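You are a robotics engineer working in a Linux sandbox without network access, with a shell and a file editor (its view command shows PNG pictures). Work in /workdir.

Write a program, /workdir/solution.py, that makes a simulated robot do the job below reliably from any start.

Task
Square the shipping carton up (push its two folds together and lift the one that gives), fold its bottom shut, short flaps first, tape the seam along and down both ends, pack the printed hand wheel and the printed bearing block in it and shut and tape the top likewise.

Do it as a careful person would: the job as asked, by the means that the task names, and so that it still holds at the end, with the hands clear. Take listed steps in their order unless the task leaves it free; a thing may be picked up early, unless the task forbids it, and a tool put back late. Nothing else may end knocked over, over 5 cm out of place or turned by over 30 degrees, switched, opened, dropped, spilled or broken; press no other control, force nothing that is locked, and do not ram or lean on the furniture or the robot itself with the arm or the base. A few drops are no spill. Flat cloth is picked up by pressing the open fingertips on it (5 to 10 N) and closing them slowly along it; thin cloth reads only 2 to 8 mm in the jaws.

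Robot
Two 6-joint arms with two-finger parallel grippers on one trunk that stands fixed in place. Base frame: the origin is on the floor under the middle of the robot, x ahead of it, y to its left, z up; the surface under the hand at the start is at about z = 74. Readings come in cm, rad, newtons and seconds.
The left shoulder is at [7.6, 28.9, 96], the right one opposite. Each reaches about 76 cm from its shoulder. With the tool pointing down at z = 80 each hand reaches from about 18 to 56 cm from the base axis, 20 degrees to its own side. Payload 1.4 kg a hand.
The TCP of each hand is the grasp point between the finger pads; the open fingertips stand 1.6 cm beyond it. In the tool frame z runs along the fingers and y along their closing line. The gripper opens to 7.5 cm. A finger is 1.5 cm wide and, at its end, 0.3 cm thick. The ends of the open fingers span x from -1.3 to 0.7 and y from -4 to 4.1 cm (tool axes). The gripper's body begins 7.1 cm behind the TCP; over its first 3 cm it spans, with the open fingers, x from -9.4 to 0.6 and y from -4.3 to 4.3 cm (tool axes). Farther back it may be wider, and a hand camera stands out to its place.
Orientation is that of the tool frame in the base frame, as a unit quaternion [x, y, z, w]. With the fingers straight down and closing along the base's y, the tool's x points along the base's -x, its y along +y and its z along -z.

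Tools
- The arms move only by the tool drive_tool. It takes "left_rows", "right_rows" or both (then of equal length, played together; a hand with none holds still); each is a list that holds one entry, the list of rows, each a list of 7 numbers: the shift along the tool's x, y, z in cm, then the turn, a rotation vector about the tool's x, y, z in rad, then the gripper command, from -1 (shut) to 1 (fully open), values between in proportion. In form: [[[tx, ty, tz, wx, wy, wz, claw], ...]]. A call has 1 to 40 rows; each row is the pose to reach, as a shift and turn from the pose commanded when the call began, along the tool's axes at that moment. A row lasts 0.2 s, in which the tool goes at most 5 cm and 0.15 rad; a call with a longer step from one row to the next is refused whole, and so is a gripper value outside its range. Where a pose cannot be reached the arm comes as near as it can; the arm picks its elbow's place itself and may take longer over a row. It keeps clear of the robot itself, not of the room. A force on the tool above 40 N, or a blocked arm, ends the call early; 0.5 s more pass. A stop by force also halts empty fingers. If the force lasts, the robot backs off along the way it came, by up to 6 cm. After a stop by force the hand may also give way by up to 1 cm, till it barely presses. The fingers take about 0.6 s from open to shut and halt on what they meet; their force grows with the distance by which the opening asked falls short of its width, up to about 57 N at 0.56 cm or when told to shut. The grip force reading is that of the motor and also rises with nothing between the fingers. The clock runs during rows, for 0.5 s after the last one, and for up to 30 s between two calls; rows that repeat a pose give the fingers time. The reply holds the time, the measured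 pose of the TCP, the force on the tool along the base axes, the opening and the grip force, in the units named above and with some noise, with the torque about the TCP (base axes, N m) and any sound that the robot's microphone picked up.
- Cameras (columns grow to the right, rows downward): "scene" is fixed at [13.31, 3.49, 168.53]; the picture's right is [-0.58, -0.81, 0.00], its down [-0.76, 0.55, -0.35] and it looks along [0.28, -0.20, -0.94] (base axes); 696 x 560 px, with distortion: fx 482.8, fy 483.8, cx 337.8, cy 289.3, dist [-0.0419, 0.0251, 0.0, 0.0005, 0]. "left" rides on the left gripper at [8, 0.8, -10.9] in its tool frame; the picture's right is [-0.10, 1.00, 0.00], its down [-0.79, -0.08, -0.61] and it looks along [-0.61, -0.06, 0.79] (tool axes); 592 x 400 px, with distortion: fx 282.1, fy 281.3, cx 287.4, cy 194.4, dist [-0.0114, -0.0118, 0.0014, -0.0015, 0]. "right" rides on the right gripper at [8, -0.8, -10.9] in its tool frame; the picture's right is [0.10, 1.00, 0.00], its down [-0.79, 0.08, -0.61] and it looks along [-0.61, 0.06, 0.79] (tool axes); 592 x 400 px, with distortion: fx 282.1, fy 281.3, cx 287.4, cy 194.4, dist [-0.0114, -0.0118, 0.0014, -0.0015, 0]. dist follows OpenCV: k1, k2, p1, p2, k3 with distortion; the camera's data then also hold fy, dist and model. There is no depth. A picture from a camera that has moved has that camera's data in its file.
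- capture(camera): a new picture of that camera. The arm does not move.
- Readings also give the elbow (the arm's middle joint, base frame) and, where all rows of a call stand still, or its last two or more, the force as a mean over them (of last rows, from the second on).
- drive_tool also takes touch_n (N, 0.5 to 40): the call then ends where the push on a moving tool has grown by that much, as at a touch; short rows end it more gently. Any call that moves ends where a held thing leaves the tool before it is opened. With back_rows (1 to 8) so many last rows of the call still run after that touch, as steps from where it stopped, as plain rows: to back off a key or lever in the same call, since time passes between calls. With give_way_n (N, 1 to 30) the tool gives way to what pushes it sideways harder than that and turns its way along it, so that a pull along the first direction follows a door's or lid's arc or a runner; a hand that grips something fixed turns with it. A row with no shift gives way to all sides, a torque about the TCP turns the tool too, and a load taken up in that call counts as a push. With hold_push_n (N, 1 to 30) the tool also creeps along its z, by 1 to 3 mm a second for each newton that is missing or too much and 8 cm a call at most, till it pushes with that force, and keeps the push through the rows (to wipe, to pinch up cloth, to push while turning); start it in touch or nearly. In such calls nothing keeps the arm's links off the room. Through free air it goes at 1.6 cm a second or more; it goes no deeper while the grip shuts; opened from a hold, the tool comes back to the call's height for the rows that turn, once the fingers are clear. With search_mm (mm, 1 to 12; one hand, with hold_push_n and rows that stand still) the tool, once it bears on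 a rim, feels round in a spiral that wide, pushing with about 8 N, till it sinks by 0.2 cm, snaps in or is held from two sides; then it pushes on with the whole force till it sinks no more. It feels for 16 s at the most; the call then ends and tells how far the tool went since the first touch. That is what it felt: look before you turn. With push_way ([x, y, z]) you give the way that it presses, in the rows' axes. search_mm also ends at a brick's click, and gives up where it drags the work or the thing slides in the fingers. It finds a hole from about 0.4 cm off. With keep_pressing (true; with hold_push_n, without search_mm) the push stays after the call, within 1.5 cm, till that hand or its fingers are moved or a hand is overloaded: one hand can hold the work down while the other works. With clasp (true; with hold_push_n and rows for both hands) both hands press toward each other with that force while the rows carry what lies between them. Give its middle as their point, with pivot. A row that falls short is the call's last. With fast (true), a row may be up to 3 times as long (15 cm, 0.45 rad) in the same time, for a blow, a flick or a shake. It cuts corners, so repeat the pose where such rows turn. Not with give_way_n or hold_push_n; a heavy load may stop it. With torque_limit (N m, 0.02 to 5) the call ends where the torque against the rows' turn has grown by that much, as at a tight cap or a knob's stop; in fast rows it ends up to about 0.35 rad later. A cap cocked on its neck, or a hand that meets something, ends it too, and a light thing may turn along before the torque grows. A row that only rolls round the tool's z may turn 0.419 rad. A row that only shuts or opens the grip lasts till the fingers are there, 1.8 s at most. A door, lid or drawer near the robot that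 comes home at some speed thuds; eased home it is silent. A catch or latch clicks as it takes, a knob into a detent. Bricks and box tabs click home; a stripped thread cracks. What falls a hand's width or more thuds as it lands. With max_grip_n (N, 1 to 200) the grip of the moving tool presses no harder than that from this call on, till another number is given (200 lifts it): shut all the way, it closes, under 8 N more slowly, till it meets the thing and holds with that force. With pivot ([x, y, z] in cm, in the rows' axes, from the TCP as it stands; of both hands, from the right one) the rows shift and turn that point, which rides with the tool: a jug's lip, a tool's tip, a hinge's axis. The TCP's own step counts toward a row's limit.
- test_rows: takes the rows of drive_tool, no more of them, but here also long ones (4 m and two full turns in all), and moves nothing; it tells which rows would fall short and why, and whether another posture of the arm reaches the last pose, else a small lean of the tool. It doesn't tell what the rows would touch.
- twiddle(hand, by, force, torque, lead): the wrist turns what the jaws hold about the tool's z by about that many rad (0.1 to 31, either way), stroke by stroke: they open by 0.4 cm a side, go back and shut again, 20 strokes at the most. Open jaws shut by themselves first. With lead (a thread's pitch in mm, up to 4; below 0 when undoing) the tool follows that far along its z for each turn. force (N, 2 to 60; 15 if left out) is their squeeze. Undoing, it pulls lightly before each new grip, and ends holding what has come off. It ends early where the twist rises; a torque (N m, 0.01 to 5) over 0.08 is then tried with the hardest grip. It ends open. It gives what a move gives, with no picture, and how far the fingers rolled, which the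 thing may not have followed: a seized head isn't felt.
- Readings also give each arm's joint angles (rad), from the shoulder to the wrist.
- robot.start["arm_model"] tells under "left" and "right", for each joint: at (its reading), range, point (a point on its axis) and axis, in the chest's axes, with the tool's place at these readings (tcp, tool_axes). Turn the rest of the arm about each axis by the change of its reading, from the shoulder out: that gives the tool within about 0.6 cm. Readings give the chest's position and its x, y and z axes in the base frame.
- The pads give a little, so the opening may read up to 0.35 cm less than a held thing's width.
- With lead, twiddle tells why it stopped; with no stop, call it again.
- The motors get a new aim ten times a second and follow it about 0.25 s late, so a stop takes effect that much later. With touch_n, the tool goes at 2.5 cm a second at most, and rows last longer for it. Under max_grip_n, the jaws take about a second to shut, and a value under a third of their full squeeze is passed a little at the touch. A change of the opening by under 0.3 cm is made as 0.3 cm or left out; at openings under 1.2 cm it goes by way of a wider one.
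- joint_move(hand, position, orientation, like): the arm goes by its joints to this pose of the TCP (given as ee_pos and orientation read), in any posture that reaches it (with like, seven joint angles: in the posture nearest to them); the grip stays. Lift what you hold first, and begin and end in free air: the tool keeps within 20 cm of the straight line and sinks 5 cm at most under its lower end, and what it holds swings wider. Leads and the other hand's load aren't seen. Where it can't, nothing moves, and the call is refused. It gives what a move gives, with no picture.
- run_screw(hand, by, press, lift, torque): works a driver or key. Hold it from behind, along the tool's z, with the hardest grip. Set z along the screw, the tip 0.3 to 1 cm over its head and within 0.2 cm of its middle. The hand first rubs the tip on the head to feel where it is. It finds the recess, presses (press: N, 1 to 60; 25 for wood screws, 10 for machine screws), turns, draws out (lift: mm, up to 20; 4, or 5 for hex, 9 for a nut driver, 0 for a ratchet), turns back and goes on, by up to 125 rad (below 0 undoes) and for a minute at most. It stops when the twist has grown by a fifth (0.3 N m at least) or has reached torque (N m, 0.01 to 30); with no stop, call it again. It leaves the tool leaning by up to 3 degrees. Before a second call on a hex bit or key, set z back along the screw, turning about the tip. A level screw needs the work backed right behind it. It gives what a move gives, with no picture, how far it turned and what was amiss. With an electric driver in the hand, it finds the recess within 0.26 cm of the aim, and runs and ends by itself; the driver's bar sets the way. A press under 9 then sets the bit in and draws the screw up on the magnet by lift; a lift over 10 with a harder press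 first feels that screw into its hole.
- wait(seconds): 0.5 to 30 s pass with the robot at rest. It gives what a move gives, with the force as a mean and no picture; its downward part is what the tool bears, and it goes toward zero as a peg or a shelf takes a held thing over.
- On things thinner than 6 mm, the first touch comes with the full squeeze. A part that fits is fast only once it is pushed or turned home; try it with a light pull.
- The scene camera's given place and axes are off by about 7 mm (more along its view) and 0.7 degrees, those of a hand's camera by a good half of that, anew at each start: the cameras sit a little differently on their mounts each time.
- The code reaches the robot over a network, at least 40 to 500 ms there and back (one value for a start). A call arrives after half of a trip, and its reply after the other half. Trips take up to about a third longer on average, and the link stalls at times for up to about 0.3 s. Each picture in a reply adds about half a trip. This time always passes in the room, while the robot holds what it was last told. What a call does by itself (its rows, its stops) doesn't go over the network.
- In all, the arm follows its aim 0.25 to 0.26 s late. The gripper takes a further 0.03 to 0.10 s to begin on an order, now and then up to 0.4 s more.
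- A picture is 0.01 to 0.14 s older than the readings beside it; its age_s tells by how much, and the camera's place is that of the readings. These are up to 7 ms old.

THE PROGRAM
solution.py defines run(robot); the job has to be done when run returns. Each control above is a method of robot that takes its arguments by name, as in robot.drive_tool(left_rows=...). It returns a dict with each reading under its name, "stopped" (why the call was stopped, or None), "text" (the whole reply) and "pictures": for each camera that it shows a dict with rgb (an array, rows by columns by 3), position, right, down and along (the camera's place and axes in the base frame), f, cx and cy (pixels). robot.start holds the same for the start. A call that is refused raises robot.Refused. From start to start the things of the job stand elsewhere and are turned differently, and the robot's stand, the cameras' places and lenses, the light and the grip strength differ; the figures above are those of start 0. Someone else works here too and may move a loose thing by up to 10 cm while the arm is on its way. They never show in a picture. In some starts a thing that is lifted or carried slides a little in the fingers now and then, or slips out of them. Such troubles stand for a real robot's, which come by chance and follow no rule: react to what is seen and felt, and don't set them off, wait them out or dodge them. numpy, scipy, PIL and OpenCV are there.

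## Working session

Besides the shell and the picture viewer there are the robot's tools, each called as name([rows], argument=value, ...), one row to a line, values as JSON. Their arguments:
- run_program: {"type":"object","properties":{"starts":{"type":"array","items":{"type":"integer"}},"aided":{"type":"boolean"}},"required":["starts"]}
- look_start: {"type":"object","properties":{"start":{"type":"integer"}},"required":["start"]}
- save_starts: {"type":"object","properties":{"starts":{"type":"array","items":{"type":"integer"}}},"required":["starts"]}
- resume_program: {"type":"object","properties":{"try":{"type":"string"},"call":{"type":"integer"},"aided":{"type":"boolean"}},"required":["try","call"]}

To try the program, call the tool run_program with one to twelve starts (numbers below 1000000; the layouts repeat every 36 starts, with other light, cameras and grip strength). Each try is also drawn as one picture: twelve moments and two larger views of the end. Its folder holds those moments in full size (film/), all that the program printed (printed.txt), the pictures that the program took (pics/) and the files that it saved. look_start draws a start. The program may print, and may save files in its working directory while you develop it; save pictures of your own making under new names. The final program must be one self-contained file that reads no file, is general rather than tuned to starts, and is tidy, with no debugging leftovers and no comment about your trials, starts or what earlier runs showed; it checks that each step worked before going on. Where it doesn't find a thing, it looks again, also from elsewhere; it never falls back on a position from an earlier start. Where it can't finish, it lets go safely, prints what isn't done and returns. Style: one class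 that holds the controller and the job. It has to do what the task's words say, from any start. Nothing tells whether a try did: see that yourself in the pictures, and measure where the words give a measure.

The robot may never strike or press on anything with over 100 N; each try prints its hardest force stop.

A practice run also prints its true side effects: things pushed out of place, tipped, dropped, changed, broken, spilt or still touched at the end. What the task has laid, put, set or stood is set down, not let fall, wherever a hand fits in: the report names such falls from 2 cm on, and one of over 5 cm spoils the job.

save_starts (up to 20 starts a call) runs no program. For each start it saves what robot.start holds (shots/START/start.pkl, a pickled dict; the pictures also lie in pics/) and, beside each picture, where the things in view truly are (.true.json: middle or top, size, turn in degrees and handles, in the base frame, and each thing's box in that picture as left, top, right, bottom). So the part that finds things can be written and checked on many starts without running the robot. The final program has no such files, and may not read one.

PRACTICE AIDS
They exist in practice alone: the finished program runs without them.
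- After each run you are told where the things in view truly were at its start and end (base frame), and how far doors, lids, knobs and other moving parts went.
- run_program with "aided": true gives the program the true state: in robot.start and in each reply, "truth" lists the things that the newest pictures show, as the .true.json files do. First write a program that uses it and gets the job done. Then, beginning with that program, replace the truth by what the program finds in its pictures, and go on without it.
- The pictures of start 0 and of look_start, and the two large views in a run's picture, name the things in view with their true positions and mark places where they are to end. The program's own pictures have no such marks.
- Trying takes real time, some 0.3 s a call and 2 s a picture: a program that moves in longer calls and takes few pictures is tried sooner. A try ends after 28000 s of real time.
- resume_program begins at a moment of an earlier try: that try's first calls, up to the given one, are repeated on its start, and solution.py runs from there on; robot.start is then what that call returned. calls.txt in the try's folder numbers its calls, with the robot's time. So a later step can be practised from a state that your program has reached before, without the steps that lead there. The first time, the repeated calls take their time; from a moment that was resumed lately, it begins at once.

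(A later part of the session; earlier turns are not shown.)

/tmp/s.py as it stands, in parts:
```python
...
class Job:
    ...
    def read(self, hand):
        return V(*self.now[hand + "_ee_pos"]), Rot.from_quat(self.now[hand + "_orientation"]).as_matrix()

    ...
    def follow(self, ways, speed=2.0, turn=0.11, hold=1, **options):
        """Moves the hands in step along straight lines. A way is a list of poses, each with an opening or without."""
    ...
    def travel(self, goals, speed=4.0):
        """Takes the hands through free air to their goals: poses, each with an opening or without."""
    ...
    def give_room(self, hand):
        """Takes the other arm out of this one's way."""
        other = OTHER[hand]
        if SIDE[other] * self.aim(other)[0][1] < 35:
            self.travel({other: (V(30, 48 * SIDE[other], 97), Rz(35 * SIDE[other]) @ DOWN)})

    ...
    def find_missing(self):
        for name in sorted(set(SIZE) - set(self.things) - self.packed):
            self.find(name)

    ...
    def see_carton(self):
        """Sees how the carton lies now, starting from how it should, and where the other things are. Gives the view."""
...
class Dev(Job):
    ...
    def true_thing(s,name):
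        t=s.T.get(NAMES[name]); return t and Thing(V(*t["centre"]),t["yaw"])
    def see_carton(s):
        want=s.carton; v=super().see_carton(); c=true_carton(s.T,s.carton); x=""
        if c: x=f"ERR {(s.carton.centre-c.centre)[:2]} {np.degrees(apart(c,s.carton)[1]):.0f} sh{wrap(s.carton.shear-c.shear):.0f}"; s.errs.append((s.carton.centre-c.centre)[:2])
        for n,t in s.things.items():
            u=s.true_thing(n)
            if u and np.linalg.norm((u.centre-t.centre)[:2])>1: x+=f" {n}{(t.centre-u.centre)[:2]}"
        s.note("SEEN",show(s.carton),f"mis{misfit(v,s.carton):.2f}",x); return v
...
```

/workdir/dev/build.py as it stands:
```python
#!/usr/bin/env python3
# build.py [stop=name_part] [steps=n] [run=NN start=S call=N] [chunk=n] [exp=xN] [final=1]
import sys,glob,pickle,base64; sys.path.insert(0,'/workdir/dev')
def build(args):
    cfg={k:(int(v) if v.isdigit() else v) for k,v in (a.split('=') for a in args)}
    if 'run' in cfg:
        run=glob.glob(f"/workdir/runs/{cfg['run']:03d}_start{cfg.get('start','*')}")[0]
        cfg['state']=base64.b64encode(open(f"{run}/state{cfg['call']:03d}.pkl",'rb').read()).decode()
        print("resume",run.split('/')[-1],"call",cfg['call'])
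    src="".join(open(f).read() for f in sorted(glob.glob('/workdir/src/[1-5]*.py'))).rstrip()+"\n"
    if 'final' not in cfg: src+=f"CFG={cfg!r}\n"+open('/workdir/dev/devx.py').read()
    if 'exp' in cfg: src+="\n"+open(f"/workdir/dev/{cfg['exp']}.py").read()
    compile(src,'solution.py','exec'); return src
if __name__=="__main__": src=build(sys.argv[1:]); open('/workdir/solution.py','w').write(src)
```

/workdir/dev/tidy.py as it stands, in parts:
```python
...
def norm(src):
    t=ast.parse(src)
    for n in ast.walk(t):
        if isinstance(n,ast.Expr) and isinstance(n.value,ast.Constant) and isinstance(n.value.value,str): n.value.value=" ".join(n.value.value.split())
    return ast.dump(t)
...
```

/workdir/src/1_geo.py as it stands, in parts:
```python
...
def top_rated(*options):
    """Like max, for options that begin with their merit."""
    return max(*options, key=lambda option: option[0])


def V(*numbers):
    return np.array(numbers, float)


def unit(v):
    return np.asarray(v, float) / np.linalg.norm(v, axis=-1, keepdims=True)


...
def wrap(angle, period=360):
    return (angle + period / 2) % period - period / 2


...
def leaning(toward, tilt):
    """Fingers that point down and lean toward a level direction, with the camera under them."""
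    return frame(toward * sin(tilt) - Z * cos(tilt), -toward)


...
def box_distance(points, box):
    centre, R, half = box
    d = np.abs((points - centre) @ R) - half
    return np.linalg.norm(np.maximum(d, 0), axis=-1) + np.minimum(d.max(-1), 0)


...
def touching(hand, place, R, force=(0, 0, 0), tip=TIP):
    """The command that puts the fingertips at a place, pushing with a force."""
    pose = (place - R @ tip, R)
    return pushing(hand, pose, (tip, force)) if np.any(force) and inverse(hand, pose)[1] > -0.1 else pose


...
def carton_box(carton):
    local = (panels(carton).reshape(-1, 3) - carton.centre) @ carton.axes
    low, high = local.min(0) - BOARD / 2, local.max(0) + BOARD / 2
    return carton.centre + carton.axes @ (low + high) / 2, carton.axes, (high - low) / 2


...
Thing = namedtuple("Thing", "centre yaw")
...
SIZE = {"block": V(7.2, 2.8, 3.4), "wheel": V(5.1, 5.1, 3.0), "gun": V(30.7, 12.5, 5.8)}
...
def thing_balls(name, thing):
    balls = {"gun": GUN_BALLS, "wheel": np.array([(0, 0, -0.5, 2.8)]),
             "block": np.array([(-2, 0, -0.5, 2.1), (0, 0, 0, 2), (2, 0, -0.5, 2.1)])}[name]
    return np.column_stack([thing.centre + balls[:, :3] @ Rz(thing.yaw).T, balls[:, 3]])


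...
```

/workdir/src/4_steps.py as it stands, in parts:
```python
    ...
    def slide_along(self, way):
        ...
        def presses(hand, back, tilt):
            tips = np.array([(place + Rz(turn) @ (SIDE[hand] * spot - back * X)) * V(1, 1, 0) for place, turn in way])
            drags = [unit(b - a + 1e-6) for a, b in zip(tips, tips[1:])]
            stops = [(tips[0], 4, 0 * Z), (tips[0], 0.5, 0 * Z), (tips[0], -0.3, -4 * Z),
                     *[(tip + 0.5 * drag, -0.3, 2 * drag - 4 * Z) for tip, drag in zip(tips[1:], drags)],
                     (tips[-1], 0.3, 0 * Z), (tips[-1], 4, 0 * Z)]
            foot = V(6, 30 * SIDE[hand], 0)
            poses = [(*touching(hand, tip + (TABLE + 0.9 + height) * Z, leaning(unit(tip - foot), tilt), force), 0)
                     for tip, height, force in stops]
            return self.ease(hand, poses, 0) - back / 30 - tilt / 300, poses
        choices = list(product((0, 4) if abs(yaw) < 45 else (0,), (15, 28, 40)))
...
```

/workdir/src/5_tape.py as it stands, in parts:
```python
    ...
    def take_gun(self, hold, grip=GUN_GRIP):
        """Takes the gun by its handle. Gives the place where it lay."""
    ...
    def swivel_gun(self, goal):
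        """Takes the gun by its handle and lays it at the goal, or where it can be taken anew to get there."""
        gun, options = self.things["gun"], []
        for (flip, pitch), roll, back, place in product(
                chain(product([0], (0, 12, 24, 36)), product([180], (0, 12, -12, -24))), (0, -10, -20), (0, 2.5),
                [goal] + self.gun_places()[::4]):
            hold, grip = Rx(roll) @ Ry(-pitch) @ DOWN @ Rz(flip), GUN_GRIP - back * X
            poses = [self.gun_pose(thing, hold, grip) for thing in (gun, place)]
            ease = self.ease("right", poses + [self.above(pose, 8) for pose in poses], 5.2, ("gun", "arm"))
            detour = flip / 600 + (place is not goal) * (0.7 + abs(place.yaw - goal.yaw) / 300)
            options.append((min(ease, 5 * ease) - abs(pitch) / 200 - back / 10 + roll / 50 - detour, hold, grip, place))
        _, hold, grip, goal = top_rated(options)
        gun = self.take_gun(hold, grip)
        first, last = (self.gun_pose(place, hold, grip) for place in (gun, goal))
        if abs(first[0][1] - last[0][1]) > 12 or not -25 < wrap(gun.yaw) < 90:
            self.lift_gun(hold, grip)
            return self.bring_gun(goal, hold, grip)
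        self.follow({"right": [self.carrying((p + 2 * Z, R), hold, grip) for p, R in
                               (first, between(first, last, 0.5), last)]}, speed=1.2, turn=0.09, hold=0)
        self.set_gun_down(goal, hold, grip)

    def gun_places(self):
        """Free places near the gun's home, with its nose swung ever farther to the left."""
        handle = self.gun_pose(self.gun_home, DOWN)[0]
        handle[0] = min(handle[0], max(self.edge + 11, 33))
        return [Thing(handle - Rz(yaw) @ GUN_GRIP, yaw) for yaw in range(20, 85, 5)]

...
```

```bash
cd /workdir && cat dev/ed.py | head -20 && python3 - <<'E'
p='/workdir/src/5_tape.py'; s=open(p).read()
s=s.replace('''            options.append((min(ease, 5 * ease) - abs(pitch) / 200 - back / 10 + roll / 50 - detour, hold, grip, place))
        _, hold, grip, goal = top_rated(options)
        gun = self.take_gun(hold, grip)
''','''            merit = min(ease, 5 * ease) - abs(pitch) / 200 - back / 10 + roll / 50 - detour
            options.append((merit, ease, hold, grip, place))
        _, ease, hold, grip, goal = top_rated(options)
        if ease < -1:
            return self.drag_gun(V(self.edge + 18, self.gun_home.centre[1] + 6, gun.centre[2]))
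        gun = self.take_gun(hold, grip)
''')
s=s.replace('''    def gun_places(self):
''','''    def drag_gun(self, toward):
        """Where the gun's handle is out of reach: presses on its roll and slides it toward a place, past the carton."""
        gun = self.things["gun"]
        balls = thing_balls("gun", gun)
        hub = balls[0, :3] + SIZE["gun"][2] / 2 * Z

        def presses(way, tilt):
            stops = [(0, 5, 0 * Z), (0, 0.5, 0 * Z), (0, -0.3, -5 * Z), (1, -0.3, 3 * way - 5 * Z),
                     (12, -0.3, 3 * way - 5 * Z), (12, 0.3, 0 * Z), (12, 5, 0 * Z)]
            R = leaning(unit(hub - V(6, -30, hub[2])), tilt)
            poses = [(*touching("right", hub + length * way + height * Z, R, force), 0)
                     for length, height, force in stops]
            swept = balls[:, :3] + V(4, 8, 12)[:, None, None] * way
            room = (box_distance(swept, carton_box(self.carton)) - balls[:, 3]).min()
            left = np.linalg.norm(gun.centre + 12 * way - toward)
            return min(self.ease("right", poses, 0, ("gun", "arm")), room / 2) - left / 12 - tilt / 300, way, poses
        _, way, poses = top_rated(presses(*choice) for choice in product(map(heading, range(0, 360, 15)), (15, 28, 40)))
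        self.give_room("right")
        self.travel({"right": poses[0]})
        del self.things["gun"]
        self.follow({"right": poses[1:-2]}, speed=1.2, hold=2)
        self.follow({"right": poses[-2:]}, speed=1.2, hold=0)

    def gun_places(self):
''')
s=s.replace("_, way, poses = top_rated(presses(*choice) for choice in product(map(heading, range(0, 360, 15)), (15, 28, 40)))","_, poses = top_rated(presses(*choice) for choice in product(map(heading, range(0, 360, 15)), (15, 28, 40)))").replace("- tilt / 300, way, poses","- tilt / 300, poses")
open(p,'w').write(s)
E
cat > dev/x78.py <<'E'
class Far(Dev):
    def next_step(s):
        step=super().next_step()
        if step and step[0] in ("lay the gun ready","tape the bottom") and not s.tries["staged"]:
            s.tries["staged"]=1
            def stage():
                goal=Thing(V(55,-42,76.9),[140,175,-150][int(abs(s.eye[0])*1000)%3])
                for _ in range(3):
                    g=s.things["gun"]
                    if abs(wrap(g.yaw-goal.yaw))<15: break
                    mid=Thing(V(48,-42,76.9),100 if goal.yaw>0 else -70)
                    s.swivel_gun(mid if _==0 else goal); s.see_carton(); s.find_missing()
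                print("laid",s.things["gun"])
                s.drag_gun(V(90,-30,76.9)); s.see_carton(); s.find_missing()
            return "stage",stage,1
        return step
    def drag_gun(s,t):
        print("drag from",s.things["gun"].centre,round(s.things["gun"].yaw),"call",s.robot.n); super().drag_gun(t)
    def find(s,name):
        super().find(name)
        if name=="gun": t=s.things[name]; u=s.true_thing(name); print("gun found",t.centre,round(t.yaw),"true",u and u.centre,u and u.yaw)
E
grep -n "def top_rated" -A5 src/1_geo.py; python3 dev/build.py exp=x78 cls=Far stop=turn_the_carton_over
```

```text
import re
def sub(f,a,b,n=1):
    f='/workdir/'+f; s=open(f).read(); assert s.count(a)>=1,(f,a); open(f,'w').write(s.replace(a,b) if n==0 else s.replace(a,b,n))
def meth(f,name,new):
    """replace a method (with its decorator) by new text"""
    f='/workdir/'+f; s=open(f).read()
    m=re.search(r"^(    @\w+\n)?    def "+name+r"\(.*?(?=^    def |^    @|^    # ----|^class |^def |\Z)",s,re.S|re.M); assert m,(f,name)
    open(f,'w').write(s[:m.start()]+(new.strip('\n')+"\n\n" if new.strip() else "")+s[m.end():])
def rsub(f,a,b):
    """replace text, whatever its line breaks and indents"""
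    f='/workdir/'+f; s=open(f).read(); p=r"\s+".join(map(re.escape,a.split())); m=re.search(p,s); assert m,(f,a)
    open(f,'w').write(s[:m.start()]+b+s[m.end():])
16:def top_rated(*options):
17-    """Like max, for options that begin with their merit."""
18-    return max(*options, key=lambda option: option[0])
19-
20-
21-def V(*numbers):
```

run_program(starts=[368,371], aided=true)

```text
start 368: the program ran to its end; ended at 815 s after 292 calls; force stops 0; side effects: none; picture: runs/133_start368/film.png
truly, at the start (base frame, cm): shipping carton middle [49.6, -17.5, 74.2], turned -103.0 degrees; printed hand wheel middle [52.1, 9.9, 75.5], turned 8.0 degrees; shipping carton inside top [45.5, -16.5, 81.8], turned -103.0 degrees; printed bearing block middle [44.0, 3.8, 75.7], turned -54.0 degrees; shipping carton front bottom flap middle [41.2, -15.5, 74.2], turned to 0.0 degrees (shut 90.0, open 0.0); shipping carton left bottom flap middle [42.3, -12.6, 74.8], turned to 0.0 degrees (shut 90.0, open 0.0); shipping carton back bottom flap middle [37.8, -30.0, 75.1], turned to 0.0 degrees (shut 90.0, open 0.0); shipping carton left wall middle [50.3, -14.5, 74.8], turned to 2.0 degrees (shut 90.0, open 0.0); shipping carton back wall middle [46.2, -32.0, 75.1], turned to 178.0 degrees (shut 90.0, open 0.0); shipping carton left top flap middle [58.4, -16.5, 74.8], turned to 0.0 degrees (shut 90.0, open 0.0); shipping carton front top flap middle [58.0, -19.5, 74.2], turned to 0.0 degrees (shut 90.0, open 0.0); shipping carton back top flap middle [54.6, -34.1, 75.1], turned to 0.0 degrees (shut 90.0, open 0.0); red tape gun middle [48.8, -52.7, 76.9], turned 13.0 degrees
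truly, at the end (base frame, cm): shipping carton middle [39.1, -14.9, 86.4], turned -24.0 degrees; printed hand wheel middle [54.1, 10.9, 75.5], turned -14.0 degrees; shipping carton inside top [42.2, -7.9, 90.6], turned -24.0 degrees; printed bearing block middle [33.3, 11.6, 75.7], turned -34.0 degrees; red tape gun middle [44.5, -50.6, 76.9], turned 30.0 degrees; stepper driver middle [46.5, -69.0, 75.1], turned 82.0 degrees; stepper driver middle [42.7, -74.5, 75.1], turned -90.0 degrees; stepper driver middle [53.9, -69.0, 75.1], turned -5.0 degrees; stepper driver middle [50.2, -74.5, 75.1], turned -98.0 degrees; fan mount middle [39.2, -91.0, 74.7], turned -90.0 degrees; control unit middle [53.2, -91.0, 78.6], turned -90.0 degrees; shipping carton front top flap middle [39.1, -14.9, 77.8], turned to 0.5 degrees (shut 90.0, open 0.0); shipping carton front bottom flap middle [40.6, -11.4, 91.2], turned to 90.4 degrees (shut 90.0, open 0.0); shipping carton right wall middle [52.2, -12.3, 86.4], turned to 88.1 degrees (shut 90.0, open 0.0)
truly, parts that move: shipping carton front bottom flap turns from 90 (shut) to 0 (open) degrees: 0 at the start, -1 to 90.5 on the way, 90.4 at the end; shipping carton left bottom flap turns from 90 (shut) to 0 (open) degrees: 0 at the start, -0.6 to 157.6 on the way, 95.4 at the end; shipping carton back bottom flap turns from 90 (shut) to 0 (open) degrees: 0 at the start, -6 to 90.6 on the way, 90.6 at the end; shipping carton left wall turns from 90 (shut) to 0 (open) degrees: 2 at the start, 2 to 135 on the way, 88.1 at the end; shipping carton back wall turns from 90 (shut) to 0 (open) degrees: 178 at the start, 45 to 178 on the way, 91.9 at the end; shipping carton left top flap turns from 90 (shut) to 0 (open) degrees: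 0 at the start, -1 to 0 on the way, -1 at the end; shipping carton front top flap turns from 90 (shut) to 0 (open) degrees: 0 at the start, -0.4 to 6.9 on the way, 0.5 at the end; shipping carton back top flap turns from 90 (shut) to 0 (open) degrees: 0 at the start, 0 to 2.8 on the way, 1.3 at the end
laid Thing(centre=array([ 55. , -42. ,  76.9]), yaw=175)
drag from [ 55.  -42.   76.9] 175 call 184
gun found [ 65.4 -39.8  76.9] -188 true None None
drag from [ 65.4 -39.8  76.9] -188 call 191
gun found [ 54.7 -42.8  76.9] -187 true [ 55.2 -42.9  76.9] 174.0
END turn the carton over calls 292 t 815 err [-0.2 -0. ]
Done: the carton is packed and taped.

start 371: the program ran to its end; ended at 715 s after 276 calls; force stops 0; side effects: none; picture: runs/133_start371/film.png
truly, at the start (base frame, cm): shipping carton middle [48.9, -16.6, 74.2], turned -58.0 degrees; printed hand wheel middle [44.5, 3.3, 75.5], turned -166.0 degrees; shipping carton inside top [45.4, -18.8, 81.8], turned -58.0 degrees; printed bearing block middle [67.0, 3.2, 75.7], turned -149.0 degrees; shipping carton left bottom flap middle [40.3, -18.4, 74.8], turned to 0.0 degrees (shut 90.0, open 0.0); shipping carton front bottom flap middle [41.6, -21.2, 74.2], turned to 0.0 degrees (shut 90.0, open 0.0); shipping carton left wall middle [47.3, -14.0, 74.8], turned to 2.0 degrees (shut 90.0, open 0.0); shipping carton back bottom flap middle [49.6, -33.8, 75.1], turned to 0.0 degrees (shut 90.0, open 0.0); shipping carton back wall middle [56.9, -29.2, 75.1], turned to 178.0 degrees (shut 90.0, open 0.0); shipping carton left top flap middle [54.3, -9.6, 74.8], turned to 0.0 degrees (shut 90.0, open 0.0); shipping carton front top flap middle [56.2, -12.0, 74.2], turned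 to 0.0 degrees (shut 90.0, open 0.0); shipping carton back top flap middle [64.2, -24.6, 75.1], turned to 0.0 degrees (shut 90.0, open 0.0)
truly, at the end (base frame, cm): shipping carton middle [42.3, -16.7, 86.4], turned -29.0 degrees; printed hand wheel middle [44.8, 7.1, 75.5], turned 162.0 degrees; shipping carton inside top [46.0, -10.0, 90.6], turned -29.0 degrees; printed bearing block middle [53.6, 7.1, 75.7], turned -143.0 degrees; red tape gun middle [50.1, -56.7, 76.9], turned 25.0 degrees; stepper driver middle [51.5, -74.0, 75.1], turned 82.0 degrees; stepper driver middle [47.7, -79.5, 75.1], turned -90.0 degrees; stepper driver middle [58.9, -74.0, 75.1], turned -5.0 degrees; stepper driver middle [55.2, -79.5, 75.1], turned -98.0 degrees; stepper driver middle [62.7, -79.5, 75.1], turned 100.0 degrees; fan mount middle [44.2, -96.0, 74.7], turned -90.0 degrees; control unit middle [58.2, -96.0, 78.6], turned -90.0 degrees
truly, parts that move: shipping carton left bottom flap turns from 90 (shut) to 0 (open) degrees: 0 at the start, 0 to 158.1 on the way, 94.3 at the end; shipping carton front bottom flap turns from 90 (shut) to 0 (open) degrees: 0 at the start, -0.2 to 90.6 on the way, 90.5 at the end; shipping carton left wall turns from 90 (shut) to 0 (open) degrees: 2 at the start, 2 to 135 on the way, 88.8 at the end; shipping carton back bottom flap turns from 90 (shut) to 0 (open) degrees: 0 at the start, -5 to 90.6 on the way, 90.6 at the end; shipping carton back wall turns from 90 (shut) to 0 (open) degrees: 178 at the start, 45 to 178 on the way, 91.2 at the end; shipping carton left top flap turns from 90 (shut) to 0 (open) degrees: 0 at the start, -1.1 to 0 on the way, -1 at the end; shipping carton front top flap turns from 90 (shut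) to 0 (open) degrees: 0 at the start, -0.1 to 8.3 on the way, 0.9 at the end; shipping carton back top flap turns from 90 (shut) to 0 (open) degrees: 0 at the start, -0.1 to 2.8 on the way, 0.9 at the end
laid Thing(centre=array([ 50.2, -56.3,  76.9]), yaw=np.float64(22.24960245240483))
drag from [ 50.2 -56.3  76.9] 22 call 176
gun found [ 56.3 -48.5  76.9] -9 true [ 56.7 -49.5  76.9] -8.0
END turn the carton over calls 276 t 714 err [-0.3  0.2]
Done: the carton is packed and taped.
```

```bash
cd /workdir && python3 dev/tidy.py; python3 dev/build.py final=1 && cp solution.py /tmp/final_134.py && rm -rf /tmp/src_134 && cp -r src /tmp/src_134 && diff /tmp/final_132.py solution.py; awk 'length>120' solution.py | wc -l; python3 -m pyflakes solution.py 2>&1 | head
```

```text
1798,1799c1798,1802
<             options.append((min(ease, 5 * ease) - abs(pitch) / 200 - back / 10 + roll / 50 - detour, hold, grip, place))
<         _, hold, grip, goal = top_rated(options)
---
>             merit = min(ease, 5 * ease) - abs(pitch) / 200 - back / 10 + roll / 50 - detour
>             options.append((merit, ease, hold, grip, place))
>         _, ease, hold, grip, goal = top_rated(options)
>         if ease < -1:
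>             return self.drag_gun(V(self.edge + 18, self.gun_home.centre[1] + 6, gun.centre[2]))
1807a1811,1833
> 
>     def drag_gun(self, toward):
>         """Where the gun's handle is out of reach: presses on its roll and slides it toward a place, past the carton."""
>         gun = self.things["gun"]
>         balls = thing_balls("gun", gun)
>         hub = balls[0, :3] + SIZE["gun"][2] / 2 * Z
> 
>         def presses(way, tilt):
>             stops = [(0, 5, 0 * Z), (0, 0.5, 0 * Z), (0, -0.3, -5 * Z), (1, -0.3, 3 * way - 5 * Z),
>                      (12, -0.3, 3 * way - 5 * Z), (12, 0.3, 0 * Z), (12, 5, 0 * Z)]
>             R = leaning(unit(hub - V(6, -30, hub[2])), tilt)
>             poses = [(*touching("right", hub + length * way + height * Z, R, force), 0)
>                      for length, height, force in stops]
>             swept = balls[:, :3] + V(4, 8, 12)[:, None, None] * way
>             room = (box_distance(swept, carton_box(self.carton)) - balls[:, 3]).min()
>             left = np.linalg.norm(gun.centre + 12 * way - toward)
>             return min(self.ease("right", poses, 0, ("gun", "arm")), room / 2) - left / 12 - tilt / 300, poses
>         _, poses = top_rated(presses(*choice) for choice in product(map(heading, range(0, 360, 15)), (15, 28, 40)))
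>         self.give_room("right")
>         self.travel({"right": poses[0]})
>         del self.things["gun"]
>         self.follow({"right": poses[1:-2]}, speed=1.2, hold=2)
>         self.follow({"right": poses[-2:]}, speed=1.2, hold=0)
0
python3.13: No module named pyflakes
```

run_program(starts=[374,375,376,377,378,379,380,381,382,383,384,385])

```text
start 374: the program ran to its end; ended at 1237 s after 437 calls; force stops 0; side effects: none; picture: runs/134_start374/film.png
truly, at the start (base frame, cm): shipping carton middle [39.6, -3.8, 74.2], turned -117.0 degrees; printed hand wheel middle [28.9, 17.6, 75.5], turned -6.0 degrees; shipping carton inside top [35.9, -1.9, 81.8], turned -117.0 degrees; printed bearing block middle [56.5, 16.6, 75.7], turned 153.0 degrees; red tape gun middle [40.4, -45.2, 76.9], turned -4.0 degrees; stepper driver middle [36.5, -59.0, 75.1], turned 82.0 degrees; shipping carton left bottom flap middle [33.6, 2.6, 74.8], turned to 0.0 degrees (shut 90.0, open 0.0); stepper driver middle [32.7, -64.5, 75.1], turned -90.0 degrees; stepper driver middle [43.9, -59.0, 75.1], turned -5.0 degrees; shipping carton front bottom flap middle [31.9, 0.1, 74.2], turned to 0.0 degrees (shut 90.0, open 0.0); stepper driver middle [40.2, -64.5, 75.1], turned -98.0 degrees; shipping carton right top flap middle [38.9, -23.6, 74.4], turned to -0.0 degrees (shut 90.0, open 0.0); shipping carton right wall middle [31.5, -19.9, 74.4], turned to 2.0 degrees (shut 90.0, open 0.0); shipping carton left wall middle [41.0, -1.1, 74.8], turned to 2.0 degrees (shut 90.0, open 0.0); shipping carton back top flap middle [40.6, -21.1, 75.1], turned to 0.0 degrees (shut 90.0, open 0.0); shipping carton back wall middle [32.9, -17.2, 75.1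], turned to 178.0 degrees (shut 90.0, open 0.0)
truly, at the end (base frame, cm): shipping carton middle [42.0, 2.6, 79.0], turned -16.0 degrees; printed hand wheel middle [36.1, -6.4, 76.2], turned 156.0 degrees; red tape gun middle [40.7, -45.5, 76.9], turned -4.0 degrees; stepper driver middle [36.5, -59.0, 75.1], turned 82.0 degrees; stepper driver middle [43.9, -59.0, 75.1], turned -5.0 degrees; stepper driver middle [32.7, -64.5, 75.1], turned -90.0 degrees; stepper driver middle [40.2, -64.5, 75.1], turned -98.0 degrees; stepper driver middle [47.7, -64.5, 75.1], turned 100.0 degrees; shipping carton back wall middle [38.0, -12.2, 79.0], turned to 91.4 degrees (shut 90.0, open 0.0); control unit middle [43.2, -81.0, 78.6], turned -90.0 degrees; shipping carton back top flap middle [39.1, -8.6, 83.8], turned to 90.6 degrees (shut 90.0, open 0.0); shipping carton back bottom flap middle [39.1, -8.6, 74.2], turned to 90.0 degrees (shut 90.0, open 0.0); shipping carton right top flap middle [46.6, -6.8, 83.0], turned to 96.8 degrees (shut 90.0, open 0.0); carton leaflet middle [68.4, -21.8, 87.3], turned -91.0 degrees; shipping carton right wall middle [50.2, -7.8, 79.0], turned to 88.6 degrees (shut 90.0, open 0.0); shipping carton left top flap middle [33.4, -2.8, 82.8], turned to 98.6 degrees (shut 90.0, open 0.0)
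truly, parts that move: shipping carton left bottom flap turns from 90 (shut) to 0 (open) degrees: 0 at the start, 0 to 158.9 on the way, 89.8 at the end; shipping carton front bottom flap turns from 90 (shut) to 0 (open) degrees: 0 at the start, -0.6 to 90.6 on the way, 90 at the end; shipping carton right top flap turns from 90 (shut) to 0 (open) degrees: -0 at the start, -1.5 to 157.3 on the way, 96.8 at the end; shipping carton right wall turns from 90 (shut) to 0 (open) degrees: 2 at the start, 2 to 135 on the way, 88.6 at the end; shipping carton left wall turns from 90 (shut) to 0 (open) degrees: 2 at the start, 2 to 135 on the way, 88.6 at the end; shipping carton back top flap turns from 90 (shut) to 0 (open) degrees: 0 at the start, -1 to 90.7 on the way, 90.6 at the end; shipping carton back wall turns from 90 (shut) to 0 (open) degrees: 178 at the start, 45 to 178 on the way, 91.4 at the end; shipping carton left top flap turns from 90 (shut) to 0 (open) degrees: 0 at the start, -6.7 to 156.3 on the way, 98.6 at the end
Done: the carton is packed and taped.

start 375: the program ran to its end; ended at 1316 s after 441 calls; force stops 0; side effects: none; picture: runs/134_start375/film.png
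truly, at the start (base frame, cm): shipping carton middle [45.5, -8.2, 74.2], turned -82.0 degrees; printed hand wheel middle [35.9, 13.7, 75.5], turned -26.0 degrees; shipping carton inside top [41.3, -8.8, 81.8], turned -82.0 degrees; printed bearing block middle [56.4, 16.3, 75.7], turned -122.0 degrees; stepper driver middle [41.5, -59.0, 75.1], turned 82.0 degrees; stepper driver middle [37.7, -64.5, 75.1], turned -90.0 degrees; red tape gun middle [49.8, -47.9, 76.9], turned -9.0 degrees; shipping carton right bottom flap middle [39.9, -27.2, 74.4], turned to -0.0 degrees (shut 90.0, open 0.0); stepper driver middle [45.2, -64.5, 75.1], turned -98.0 degrees; stepper driver middle [48.9, -59.0, 75.1], turned -5.0 degrees; shipping carton back bottom flap middle [39.0, -24.2, 75.1], turned to 0.0 degrees (shut 90.0, open 0.0); stepper driver middle [52.7, -64.5, 75.1], turned 100.0 degrees; shipping carton back wall middle [47.6, -23.0, 75.1], turned to 178.0 degrees (shut 90.0, open 0.0); fan mount middle [34.2, -81.0, 74.7], turned -90.0 degrees
truly, at the end (base frame, cm): shipping carton middle [41.7, -16.7, 79.0], turned 161.0 degrees; printed hand wheel middle [48.7, -7.8, 76.2], turned -48.0 degrees; red tape gun middle [50.1, -48.0, 76.9], turned -8.0 degrees; stepper driver middle [41.5, -59.0, 75.1], turned 82.0 degrees; stepper driver middle [48.9, -59.0, 75.1], turned -5.0 degrees; stepper driver middle [45.2, -64.5, 75.1], turned -98.0 degrees; stepper driver middle [37.7, -64.5, 75.1], turned -90.0 degrees; stepper driver middle [52.7, -64.5, 75.1], turned 100.0 degrees; control unit middle [48.2, -81.0, 78.6], turned -90.0 degrees; fan mount middle [34.2, -81.0, 74.7], turned -90.0 degrees; shipping carton front top flap middle [43.0, -13.1,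 83.8], turned to 90.6 degrees (shut 90.0, open 0.0); shipping carton left top flap middle [50.7, -11.7, 83.0], turned to 96.7 degrees (shut 90.0, open 0.0); shipping carton left wall middle [54.3, -13.0, 79.0], turned to 89.7 degrees (shut 90.0, open 0.0); shipping carton right top flap middle [37.7, -7.2, 82.9], turned to 97.4 degrees (shut 90.0, open 0.0); shipping carton back top flap middle [45.5, -5.8, 83.8], turned to 90.8 degrees (shut 90.0, open 0.0); control board leaflet middle [73.6, -81.0, 87.3], turned -90.0 degrees
truly, parts that move: shipping carton right bottom flap turns from 90 (shut) to 0 (open) degrees: -0 at the start, -0 to 159.2 on the way, 91.5 at the end; shipping carton back bottom flap turns from 90 (shut) to 0 (open) degrees: 0 at the start, -6.8 to 90.7 on the way, 90 at the end; shipping carton back wall turns from 90 (shut) to 0 (open) degrees: 178 at the start, 45 to 178 on the way, 90.3 at the end; shipping carton left bottom flap turns from 90 (shut) to 0 (open) degrees: 0 at the start, 0 to 157.7 on the way, 89.7 at the end; shipping carton front bottom flap turns from 90 (shut) to 0 (open) degrees: 0 at the start, -0.5 to 90.7 on the way, 90 at the end; shipping carton left wall turns from 90 (shut) to 0 (open) degrees: 2 at the start, 2 to 135 on the way, 89.7 at the end; shipping carton left top flap turns from 90 (shut) to 0 (open) degrees: 0 at the start, -7.8 to 156.6 on the way, 96.7 at the end; shipping carton front top flap turns from 90 (shut) to 0 (open) degrees: 0 at the start, -1.3 to 90.7 on the way, 90.6 at the end
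Done: the carton is packed and taped.

start 376: the program ran to its end; ended at 1285 s after 493 calls; force stops 0; side effects: none; picture: runs/134_start376/film.png
truly, at the start (base frame, cm): shipping carton middle [35.1, -19.6, 74.2], turned -70.0 degrees; printed hand wheel middle [58.1, 4.3, 75.5], turned -122.0 degrees; shipping carton inside top [31.1, -21.0, 81.8], turned -70.0 degrees; printed bearing block middle [32.5, 1.6, 75.7], turned -133.0 degrees; shipping carton left bottom flap middle [26.3, -19.5, 74.8], turned to 0.0 degrees (shut 90.0, open 0.0); shipping carton front bottom flap middle [26.9, -22.5, 74.2], turned to 0.0 degrees (shut 90.0, open 0.0); shipping carton left wall middle [34.1, -16.8, 74.8], turned to 2.0 degrees (shut 90.0, open 0.0); shipping carton back bottom flap middle [32.0, -36.6, 75.1], turned to 0.0 degrees (shut 90.0, open 0.0); shipping carton back wall middle [40.1, -33.7, 75.1], turned to 178.0 degrees (shut 90.0, open 0.0); shipping carton left top flap middle [41.8, -14.0, 74.8], turned to 0.0 degrees (shut 90.0, open 0.0); shipping carton front top flap middle [43.2, -16.7, 74.2], turned to 0.0 degrees (shut 90.0, open 0.0); shipping carton back top flap middle [48.2, -30.8, 75.1], turned to 0.0 degrees (shut 90.0, open 0.0); red tape gun middle [44.3, -53.9, 76.9], turned 10.0 degrees
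truly, at the end (base frame, cm): shipping carton middle [47.1, 6.5, 79.0], turned -13.0 degrees; printed hand wheel middle [45.1, -3.7, 75.9], turned 140.0 degrees; red tape gun middle [44.6, -54.0, 76.9], turned 11.0 degrees; stepper driver middle [41.5, -74.0, 75.1], turned 82.0 degrees; stepper driver middle [48.9, -74.0, 75.1], turned -5.0 degrees; stepper driver middle [37.7, -79.5, 75.1], turned -90.0 degrees; stepper driver middle [45.2, -79.5, 75.1], turned -98.0 degrees; stepper driver middle [52.7, -79.5, 75.1], turned 100.0 degrees; carton leaflet middle [74.6, -38.9, 87.3], turned -97.0 degrees; fan mount middle [34.2, -96.0, 74.7], turned -90.0 degrees; control unit middle [48.2, -96.0, 78.6], turned -90.0 degrees
truly, parts that move: shipping carton left bottom flap turns from 90 (shut) to 0 (open) degrees: 0 at the start, -2.6 to 157.1 on the way, 89.8 at the end; shipping carton front bottom flap turns from 90 (shut) to 0 (open) degrees: 0 at the start, -1.9 to 90.5 on the way, 90.1 at the end; shipping carton left wall turns from 90 (shut) to 0 (open) degrees: 2 at the start, 2 to 135 on the way, 88.4 at the end; shipping carton back bottom flap turns from 90 (shut) to 0 (open) degrees: 0 at the start, -6.4 to 90.6 on the way, 90.1 at the end; shipping carton back wall turns from 90 (shut) to 0 (open) degrees: 178 at the start, 45 to 178 on the way, 91.5 at the end; shipping carton left top flap turns from 90 (shut) to 0 (open) degrees: 0 at the start, -7.2 to 155.5 on the way, 95.2 at the end; shipping carton front top flap turns from 90 (shut) to 0 (open) degrees: 0 at the start, -20.3 to 90.6 on the way, 90.5 at the end; shipping carton back top flap turns from 90 (shut) to 0 (open) degrees: 0 at the start, -14.5 to 90.4 on the way, 90.3 at the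 end
Done: the carton is packed and taped.

start 377: the program ran to its end; ended at 1249 s after 480 calls; force stops 0; side effects: none; picture: runs/134_start377/film.png
truly, at the start (base frame, cm): shipping carton middle [44.7, -24.8, 74.2], turned -83.0 degrees; printed hand wheel middle [38.3, 1.7, 75.5], turned 49.0 degrees; shipping carton inside top [40.6, -25.4, 81.8], turned -83.0 degrees; printed bearing block middle [54.2, 0.3, 75.7], turned 75.0 degrees; shipping carton front bottom flap middle [36.2, -25.9, 74.2], turned to 0.0 degrees (shut 90.0, open 0.0); shipping carton back bottom flap middle [38.1, -40.8, 75.1], turned to 0.0 degrees (shut 90.0, open 0.0); shipping carton left bottom flap middle [36.2, -22.9, 74.8], turned to 0.0 degrees (shut 90.0, open 0.0); shipping carton back wall middle [46.6, -39.7, 75.1], turned to 178.0 degrees (shut 90.0, open 0.0); shipping carton left wall middle [44.4, -21.9, 74.8], turned to 2.0 degrees (shut 90.0, open 0.0); shipping carton left top flap middle [52.5, -20.8, 74.8], turned to 0.0 degrees (shut 90.0, open 0.0); shipping carton front top flap middle [53.3, -23.8, 74.2], turned to 0.0 degrees (shut 90.0, open 0.0); shipping carton back top flap middle [55.2, -38.6, 75.1], turned to 0.0 degrees (shut 90.0, open 0.0); red tape gun middle [49.0, -60.4, 76.9], turned 13.0 degrees
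truly, at the end (base frame, cm): shipping carton middle [42.6, -14.8, 79.0], turned 162.0 degrees; printed bearing block middle [43.4, -10.3, 76.4], turned 169.0 degrees; red tape gun middle [48.9, -60.3, 76.9], turned 14.0 degrees; stepper driver middle [41.5, -74.0, 75.1], turned 82.0 degrees; stepper driver middle [48.9, -74.0, 75.1], turned -5.0 degrees; stepper driver middle [45.2, -79.5, 75.1], turned -98.0 degrees; stepper driver middle [52.7, -79.5, 75.1], turned 100.0 degrees; control unit middle [48.2, -96.0, 78.6], turned -90.0 degrees; control board leaflet middle [73.6, -96.0, 87.3], turned -90.0 degrees
truly, parts that move: shipping carton front bottom flap turns from 90 (shut) to 0 (open) degrees: 0 at the start, -0.5 to 90.5 on the way, 90.1 at the end; shipping carton back bottom flap turns from 90 (shut) to 0 (open) degrees: 0 at the start, -5.7 to 90.6 on the way, 90.1 at the end; shipping carton left bottom flap turns from 90 (shut) to 0 (open) degrees: 0 at the start, 0 to 157.9 on the way, 89.8 at the end; shipping carton back wall turns from 90 (shut) to 0 (open) degrees: 178 at the start, 45 to 178 on the way, 91.7 at the end; shipping carton left wall turns from 90 (shut) to 0 (open) degrees: 2 at the start, 2 to 135 on the way, 88.4 at the end; shipping carton left top flap turns from 90 (shut) to 0 (open) degrees: 0 at the start, -7.5 to 155.7 on the way, 94.5 at the end; shipping carton front top flap turns from 90 (shut) to 0 (open) degrees: 0 at the start, -0.7 to 90.5 on the way, 90.4 at the end; shipping carton back top flap turns from 90 (shut) to 0 (open) degrees: 0 at the start, -1.3 to 90.5 on the way, 90.5 at the end
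Done: the carton is packed and taped.

start 378: the program ran to its end; ended at 1229 s after 457 calls; force stops 0; side effects: none; picture: runs/134_start378/film.png
truly, at the start (base frame, cm): shipping carton middle [44.7, -12.5, 74.2], turned -89.0 degrees; printed hand wheel middle [35.5, 9.3, 75.5], turned 100.0 degrees; shipping carton inside top [40.5, -12.6, 81.8], turned -89.0 degrees; printed bearing block middle [47.3, 11.1, 75.7], turned 165.0 degrees; shipping carton front bottom flap middle [36.1, -12.7, 74.2], turned to 0.0 degrees (shut 90.0, open 0.0); shipping carton back bottom flap middle [36.5, -27.7, 75.1], turned to 0.0 degrees (shut 90.0, open 0.0); shipping carton left bottom flap middle [36.4, -9.7, 74.8], turned to 0.0 degrees (shut 90.0, open 0.0); shipping carton back wall middle [45.1, -27.5, 75.1], turned to 178.0 degrees (shut 90.0, open 0.0); shipping carton left wall middle [44.6, -9.5, 74.8], turned to 2.0 degrees (shut 90.0, open 0.0); shipping carton front top flap middle [53.3, -12.3, 74.2], turned to 0.0 degrees (shut 90.0, open 0.0); shipping carton left top flap middle [52.9, -9.3, 74.8], turned to 0.0 degrees (shut 90.0, open 0.0); shipping carton back top flap middle [53.7, -27.2, 75.1], turned to 0.0 degrees (shut 90.0, open 0.0); red tape gun middle [50.8, -51.5, 76.9], turned 3.0 degrees; carton leaflet middle [78.0, -20.3, 87.3], turned -104.0 degrees
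truly, at the end (base frame, cm): shipping carton middle [46.8, 5.7, 79.0], turned -14.0 degrees; printed hand wheel middle [40.2, -3.6, 76.2], turned -133.0 degrees; red tape gun middle [50.9, -51.9, 76.9], turned 2.0 degrees; stepper driver middle [41.5, -64.0, 75.1], turned 82.0 degrees; stepper driver middle [48.9, -64.0, 75.1], turned -5.0 degrees; stepper driver middle [45.2, -69.5, 75.1], turned -98.0 degrees; stepper driver middle [37.7, -69.5, 75.1], turned -90.0 degrees; stepper driver middle [52.7, -69.5, 75.1], turned 100.0 degrees; control unit middle [48.2, -86.0, 78.6], turned -90.0 degrees; fan mount middle [34.2, -86.0, 74.7], turned -90.0 degrees; control board leaflet middle [73.6, -86.0, 87.3], turned -90.0 degrees; shipping carton back wall middle [43.3, -9.3, 79.0], turned to 91.1 degrees (shut 90.0, open 0.0)
truly, parts that move: shipping carton front bottom flap turns from 90 (shut) to 0 (open) degrees: 0 at the start, -0.6 to 90.6 on the way, 90 at the end; shipping carton back bottom flap turns from 90 (shut) to 0 (open) degrees: 0 at the start, -5.8 to 90.6 on the way, 90 at the end; shipping carton left bottom flap turns from 90 (shut) to 0 (open) degrees: 0 at the start, 0 to 157.9 on the way, 89.9 at the end; shipping carton back wall turns from 90 (shut) to 0 (open) degrees: 178 at the start, 45 to 178 on the way, 91.1 at the end; shipping carton left wall turns from 90 (shut) to 0 (open) degrees: 2 at the start, 2 to 135 on the way, 88.9 at the end; shipping carton front top flap turns from 90 (shut) to 0 (open) degrees: 0 at the start, -0.4 to 90.6 on the way, 90.6 at the end; shipping carton left top flap turns from 90 (shut) to 0 (open) degrees: 0 at the start, -6.6 to 151.1 on the way, 95.3 at the end; shipping carton back top flap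 turns from 90 (shut) to 0 (open) degrees: 0 at the start, -0.5 to 90.6 on the way, 90.5 at the end
Done: the carton is packed and taped.

start 379: the program ran to its end; ended at 1259 s after 480 calls; force stops 0; side effects: none; picture: runs/134_start379/film.png
truly, at the start (base frame, cm): shipping carton middle [51.1, -16.5, 74.2], turned -91.0 degrees; printed hand wheel middle [45.6, 7.1, 75.5], turned 140.0 degrees; shipping carton inside top [46.9, -16.4, 81.8], turned -91.0 degrees; printed bearing block middle [32.5, -1.9, 75.7], turned 8.0 degrees; shipping carton back bottom flap middle [42.2, -31.3, 75.1], turned to 0.0 degrees (shut 90.0, open 0.0); shipping carton right bottom flap middle [42.5, -34.3, 74.4], turned to -0.0 degrees (shut 90.0, open 0.0); shipping carton front bottom flap middle [42.5, -16.3, 74.2], turned to 0.0 degrees (shut 90.0, open 0.0); shipping carton left bottom flap middle [42.9, -13.3, 74.8], turned to 0.0 degrees (shut 90.0, open 0.0); shipping carton back wall middle [50.8, -31.4, 75.1], turned to 178.0 degrees (shut 90.0, open 0.0); shipping carton left wall middle [51.2, -13.4, 74.8], turned to 2.0 degrees (shut 90.0, open 0.0); red tape gun middle [43.8, -50.8, 76.9], turned 5.0 degrees; shipping carton back top flap middle [59.5, -31.6, 75.1], turned to 0.0 degrees (shut 90.0, open 0.0); shipping carton right top flap middle [59.0, -34.6, 74.4], turned to -0.0 degrees (shut 90.0, open 0.0); shipping carton front top flap middle [59.7, -16.6, 74.2], turned to 0.0 degrees (shut 90.0, open 0.0); shipping carton left top flap middle [59.4, -13.6, 74.8], turned to 0.0 degrees (shut 90.0, open 0.0)
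truly, at the end (base frame, cm): shipping carton middle [46.0, 3.5, 79.0], turned -17.0 degrees; printed hand wheel middle [39.0, -5.9, 76.2], turned -133.0 degrees; printed bearing block middle [41.4, 0.5, 76.4], turned 164.0 degrees; stepper driver middle [37.7, -74.5, 75.1], turned -90.0 degrees
truly, parts that move: shipping carton back bottom flap turns from 90 (shut) to 0 (open) degrees: 0 at the start, -5.3 to 90.5 on the way, 90.1 at the end; shipping carton right bottom flap turns from 90 (shut) to 0 (open) degrees: -0 at the start, -0.4 to 156.4 on the way, 89.8 at the end; shipping carton front bottom flap turns from 90 (shut) to 0 (open) degrees: 0 at the start, -0.1 to 90.6 on the way, 90 at the end; shipping carton left bottom flap turns from 90 (shut) to 0 (open) degrees: 0 at the start, -0.1 to 159.4 on the way, 89.7 at the end; shipping carton back wall turns from 90 (shut) to 0 (open) degrees: 178 at the start, 45 to 178 on the way, 90.6 at the end; shipping carton left wall turns from 90 (shut) to 0 (open) degrees: 2 at the start, 2 to 135 on the way, 89.4 at the end; shipping carton back top flap turns from 90 (shut) to 0 (open) degrees: 0 at the start, -1.1 to 90.6 on the way, 90.6 at the end; shipping carton right top flap turns from 90 (shut) to 0 (open) degrees: -0 at the start, -1.3 to 139 on the way, 87.6 at the end
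Done: the carton is packed and taped.

start 380: the program ran to its end; ended at 806 s after 299 calls; force stops 0; side effects: none; picture: runs/134_start380/film.png
truly, at the start (base frame, cm): shipping carton middle [42.9, -26.7, 74.2], turned -1.0 degrees; printed hand wheel middle [48.8, -9.9, 75.5], turned 41.0 degrees; shipping carton inside top [42.8, -30.9, 81.8], turned -1.0 degrees; printed bearing block middle [35.8, 3.7, 75.7], turned 122.0 degrees; shipping carton left bottom flap middle [39.7, -34.9, 74.8], turned to 0.0 degrees (shut 90.0, open 0.0); shipping carton left wall middle [39.8, -26.6, 74.8], turned to 2.0 degrees (shut 90.0, open 0.0); shipping carton front bottom flap middle [42.7, -35.3, 74.2], turned to 0.0 degrees (shut 90.0, open 0.0); shipping carton left top flap middle [40.0, -18.4, 74.8], turned to 0.0 degrees (shut 90.0, open 0.0); red tape gun middle [47.7, -49.5, 76.9], turned 14.0 degrees; shipping carton front top flap middle [43.0, -18.1, 74.2], turned to 0.0 degrees (shut 90.0, open 0.0); shipping carton back bottom flap middle [57.7, -35.6, 75.1], turned to 0.0 degrees (shut 90.0, open 0.0); shipping carton back wall middle [57.8, -26.9, 75.1], turned to 178.0 degrees (shut 90.0, open 0.0); shipping carton back top flap middle [58.0, -18.3, 75.1], turned to 0.0 degrees (shut 90.0, open 0.0); shipping carton right top flap middle [61.0, -18.7, 74.4], turned to -0.0 degrees (shut 90.0, open 0.0); stepper driver middle [41.5, -74.0, 75.1], turned 82.0 degrees
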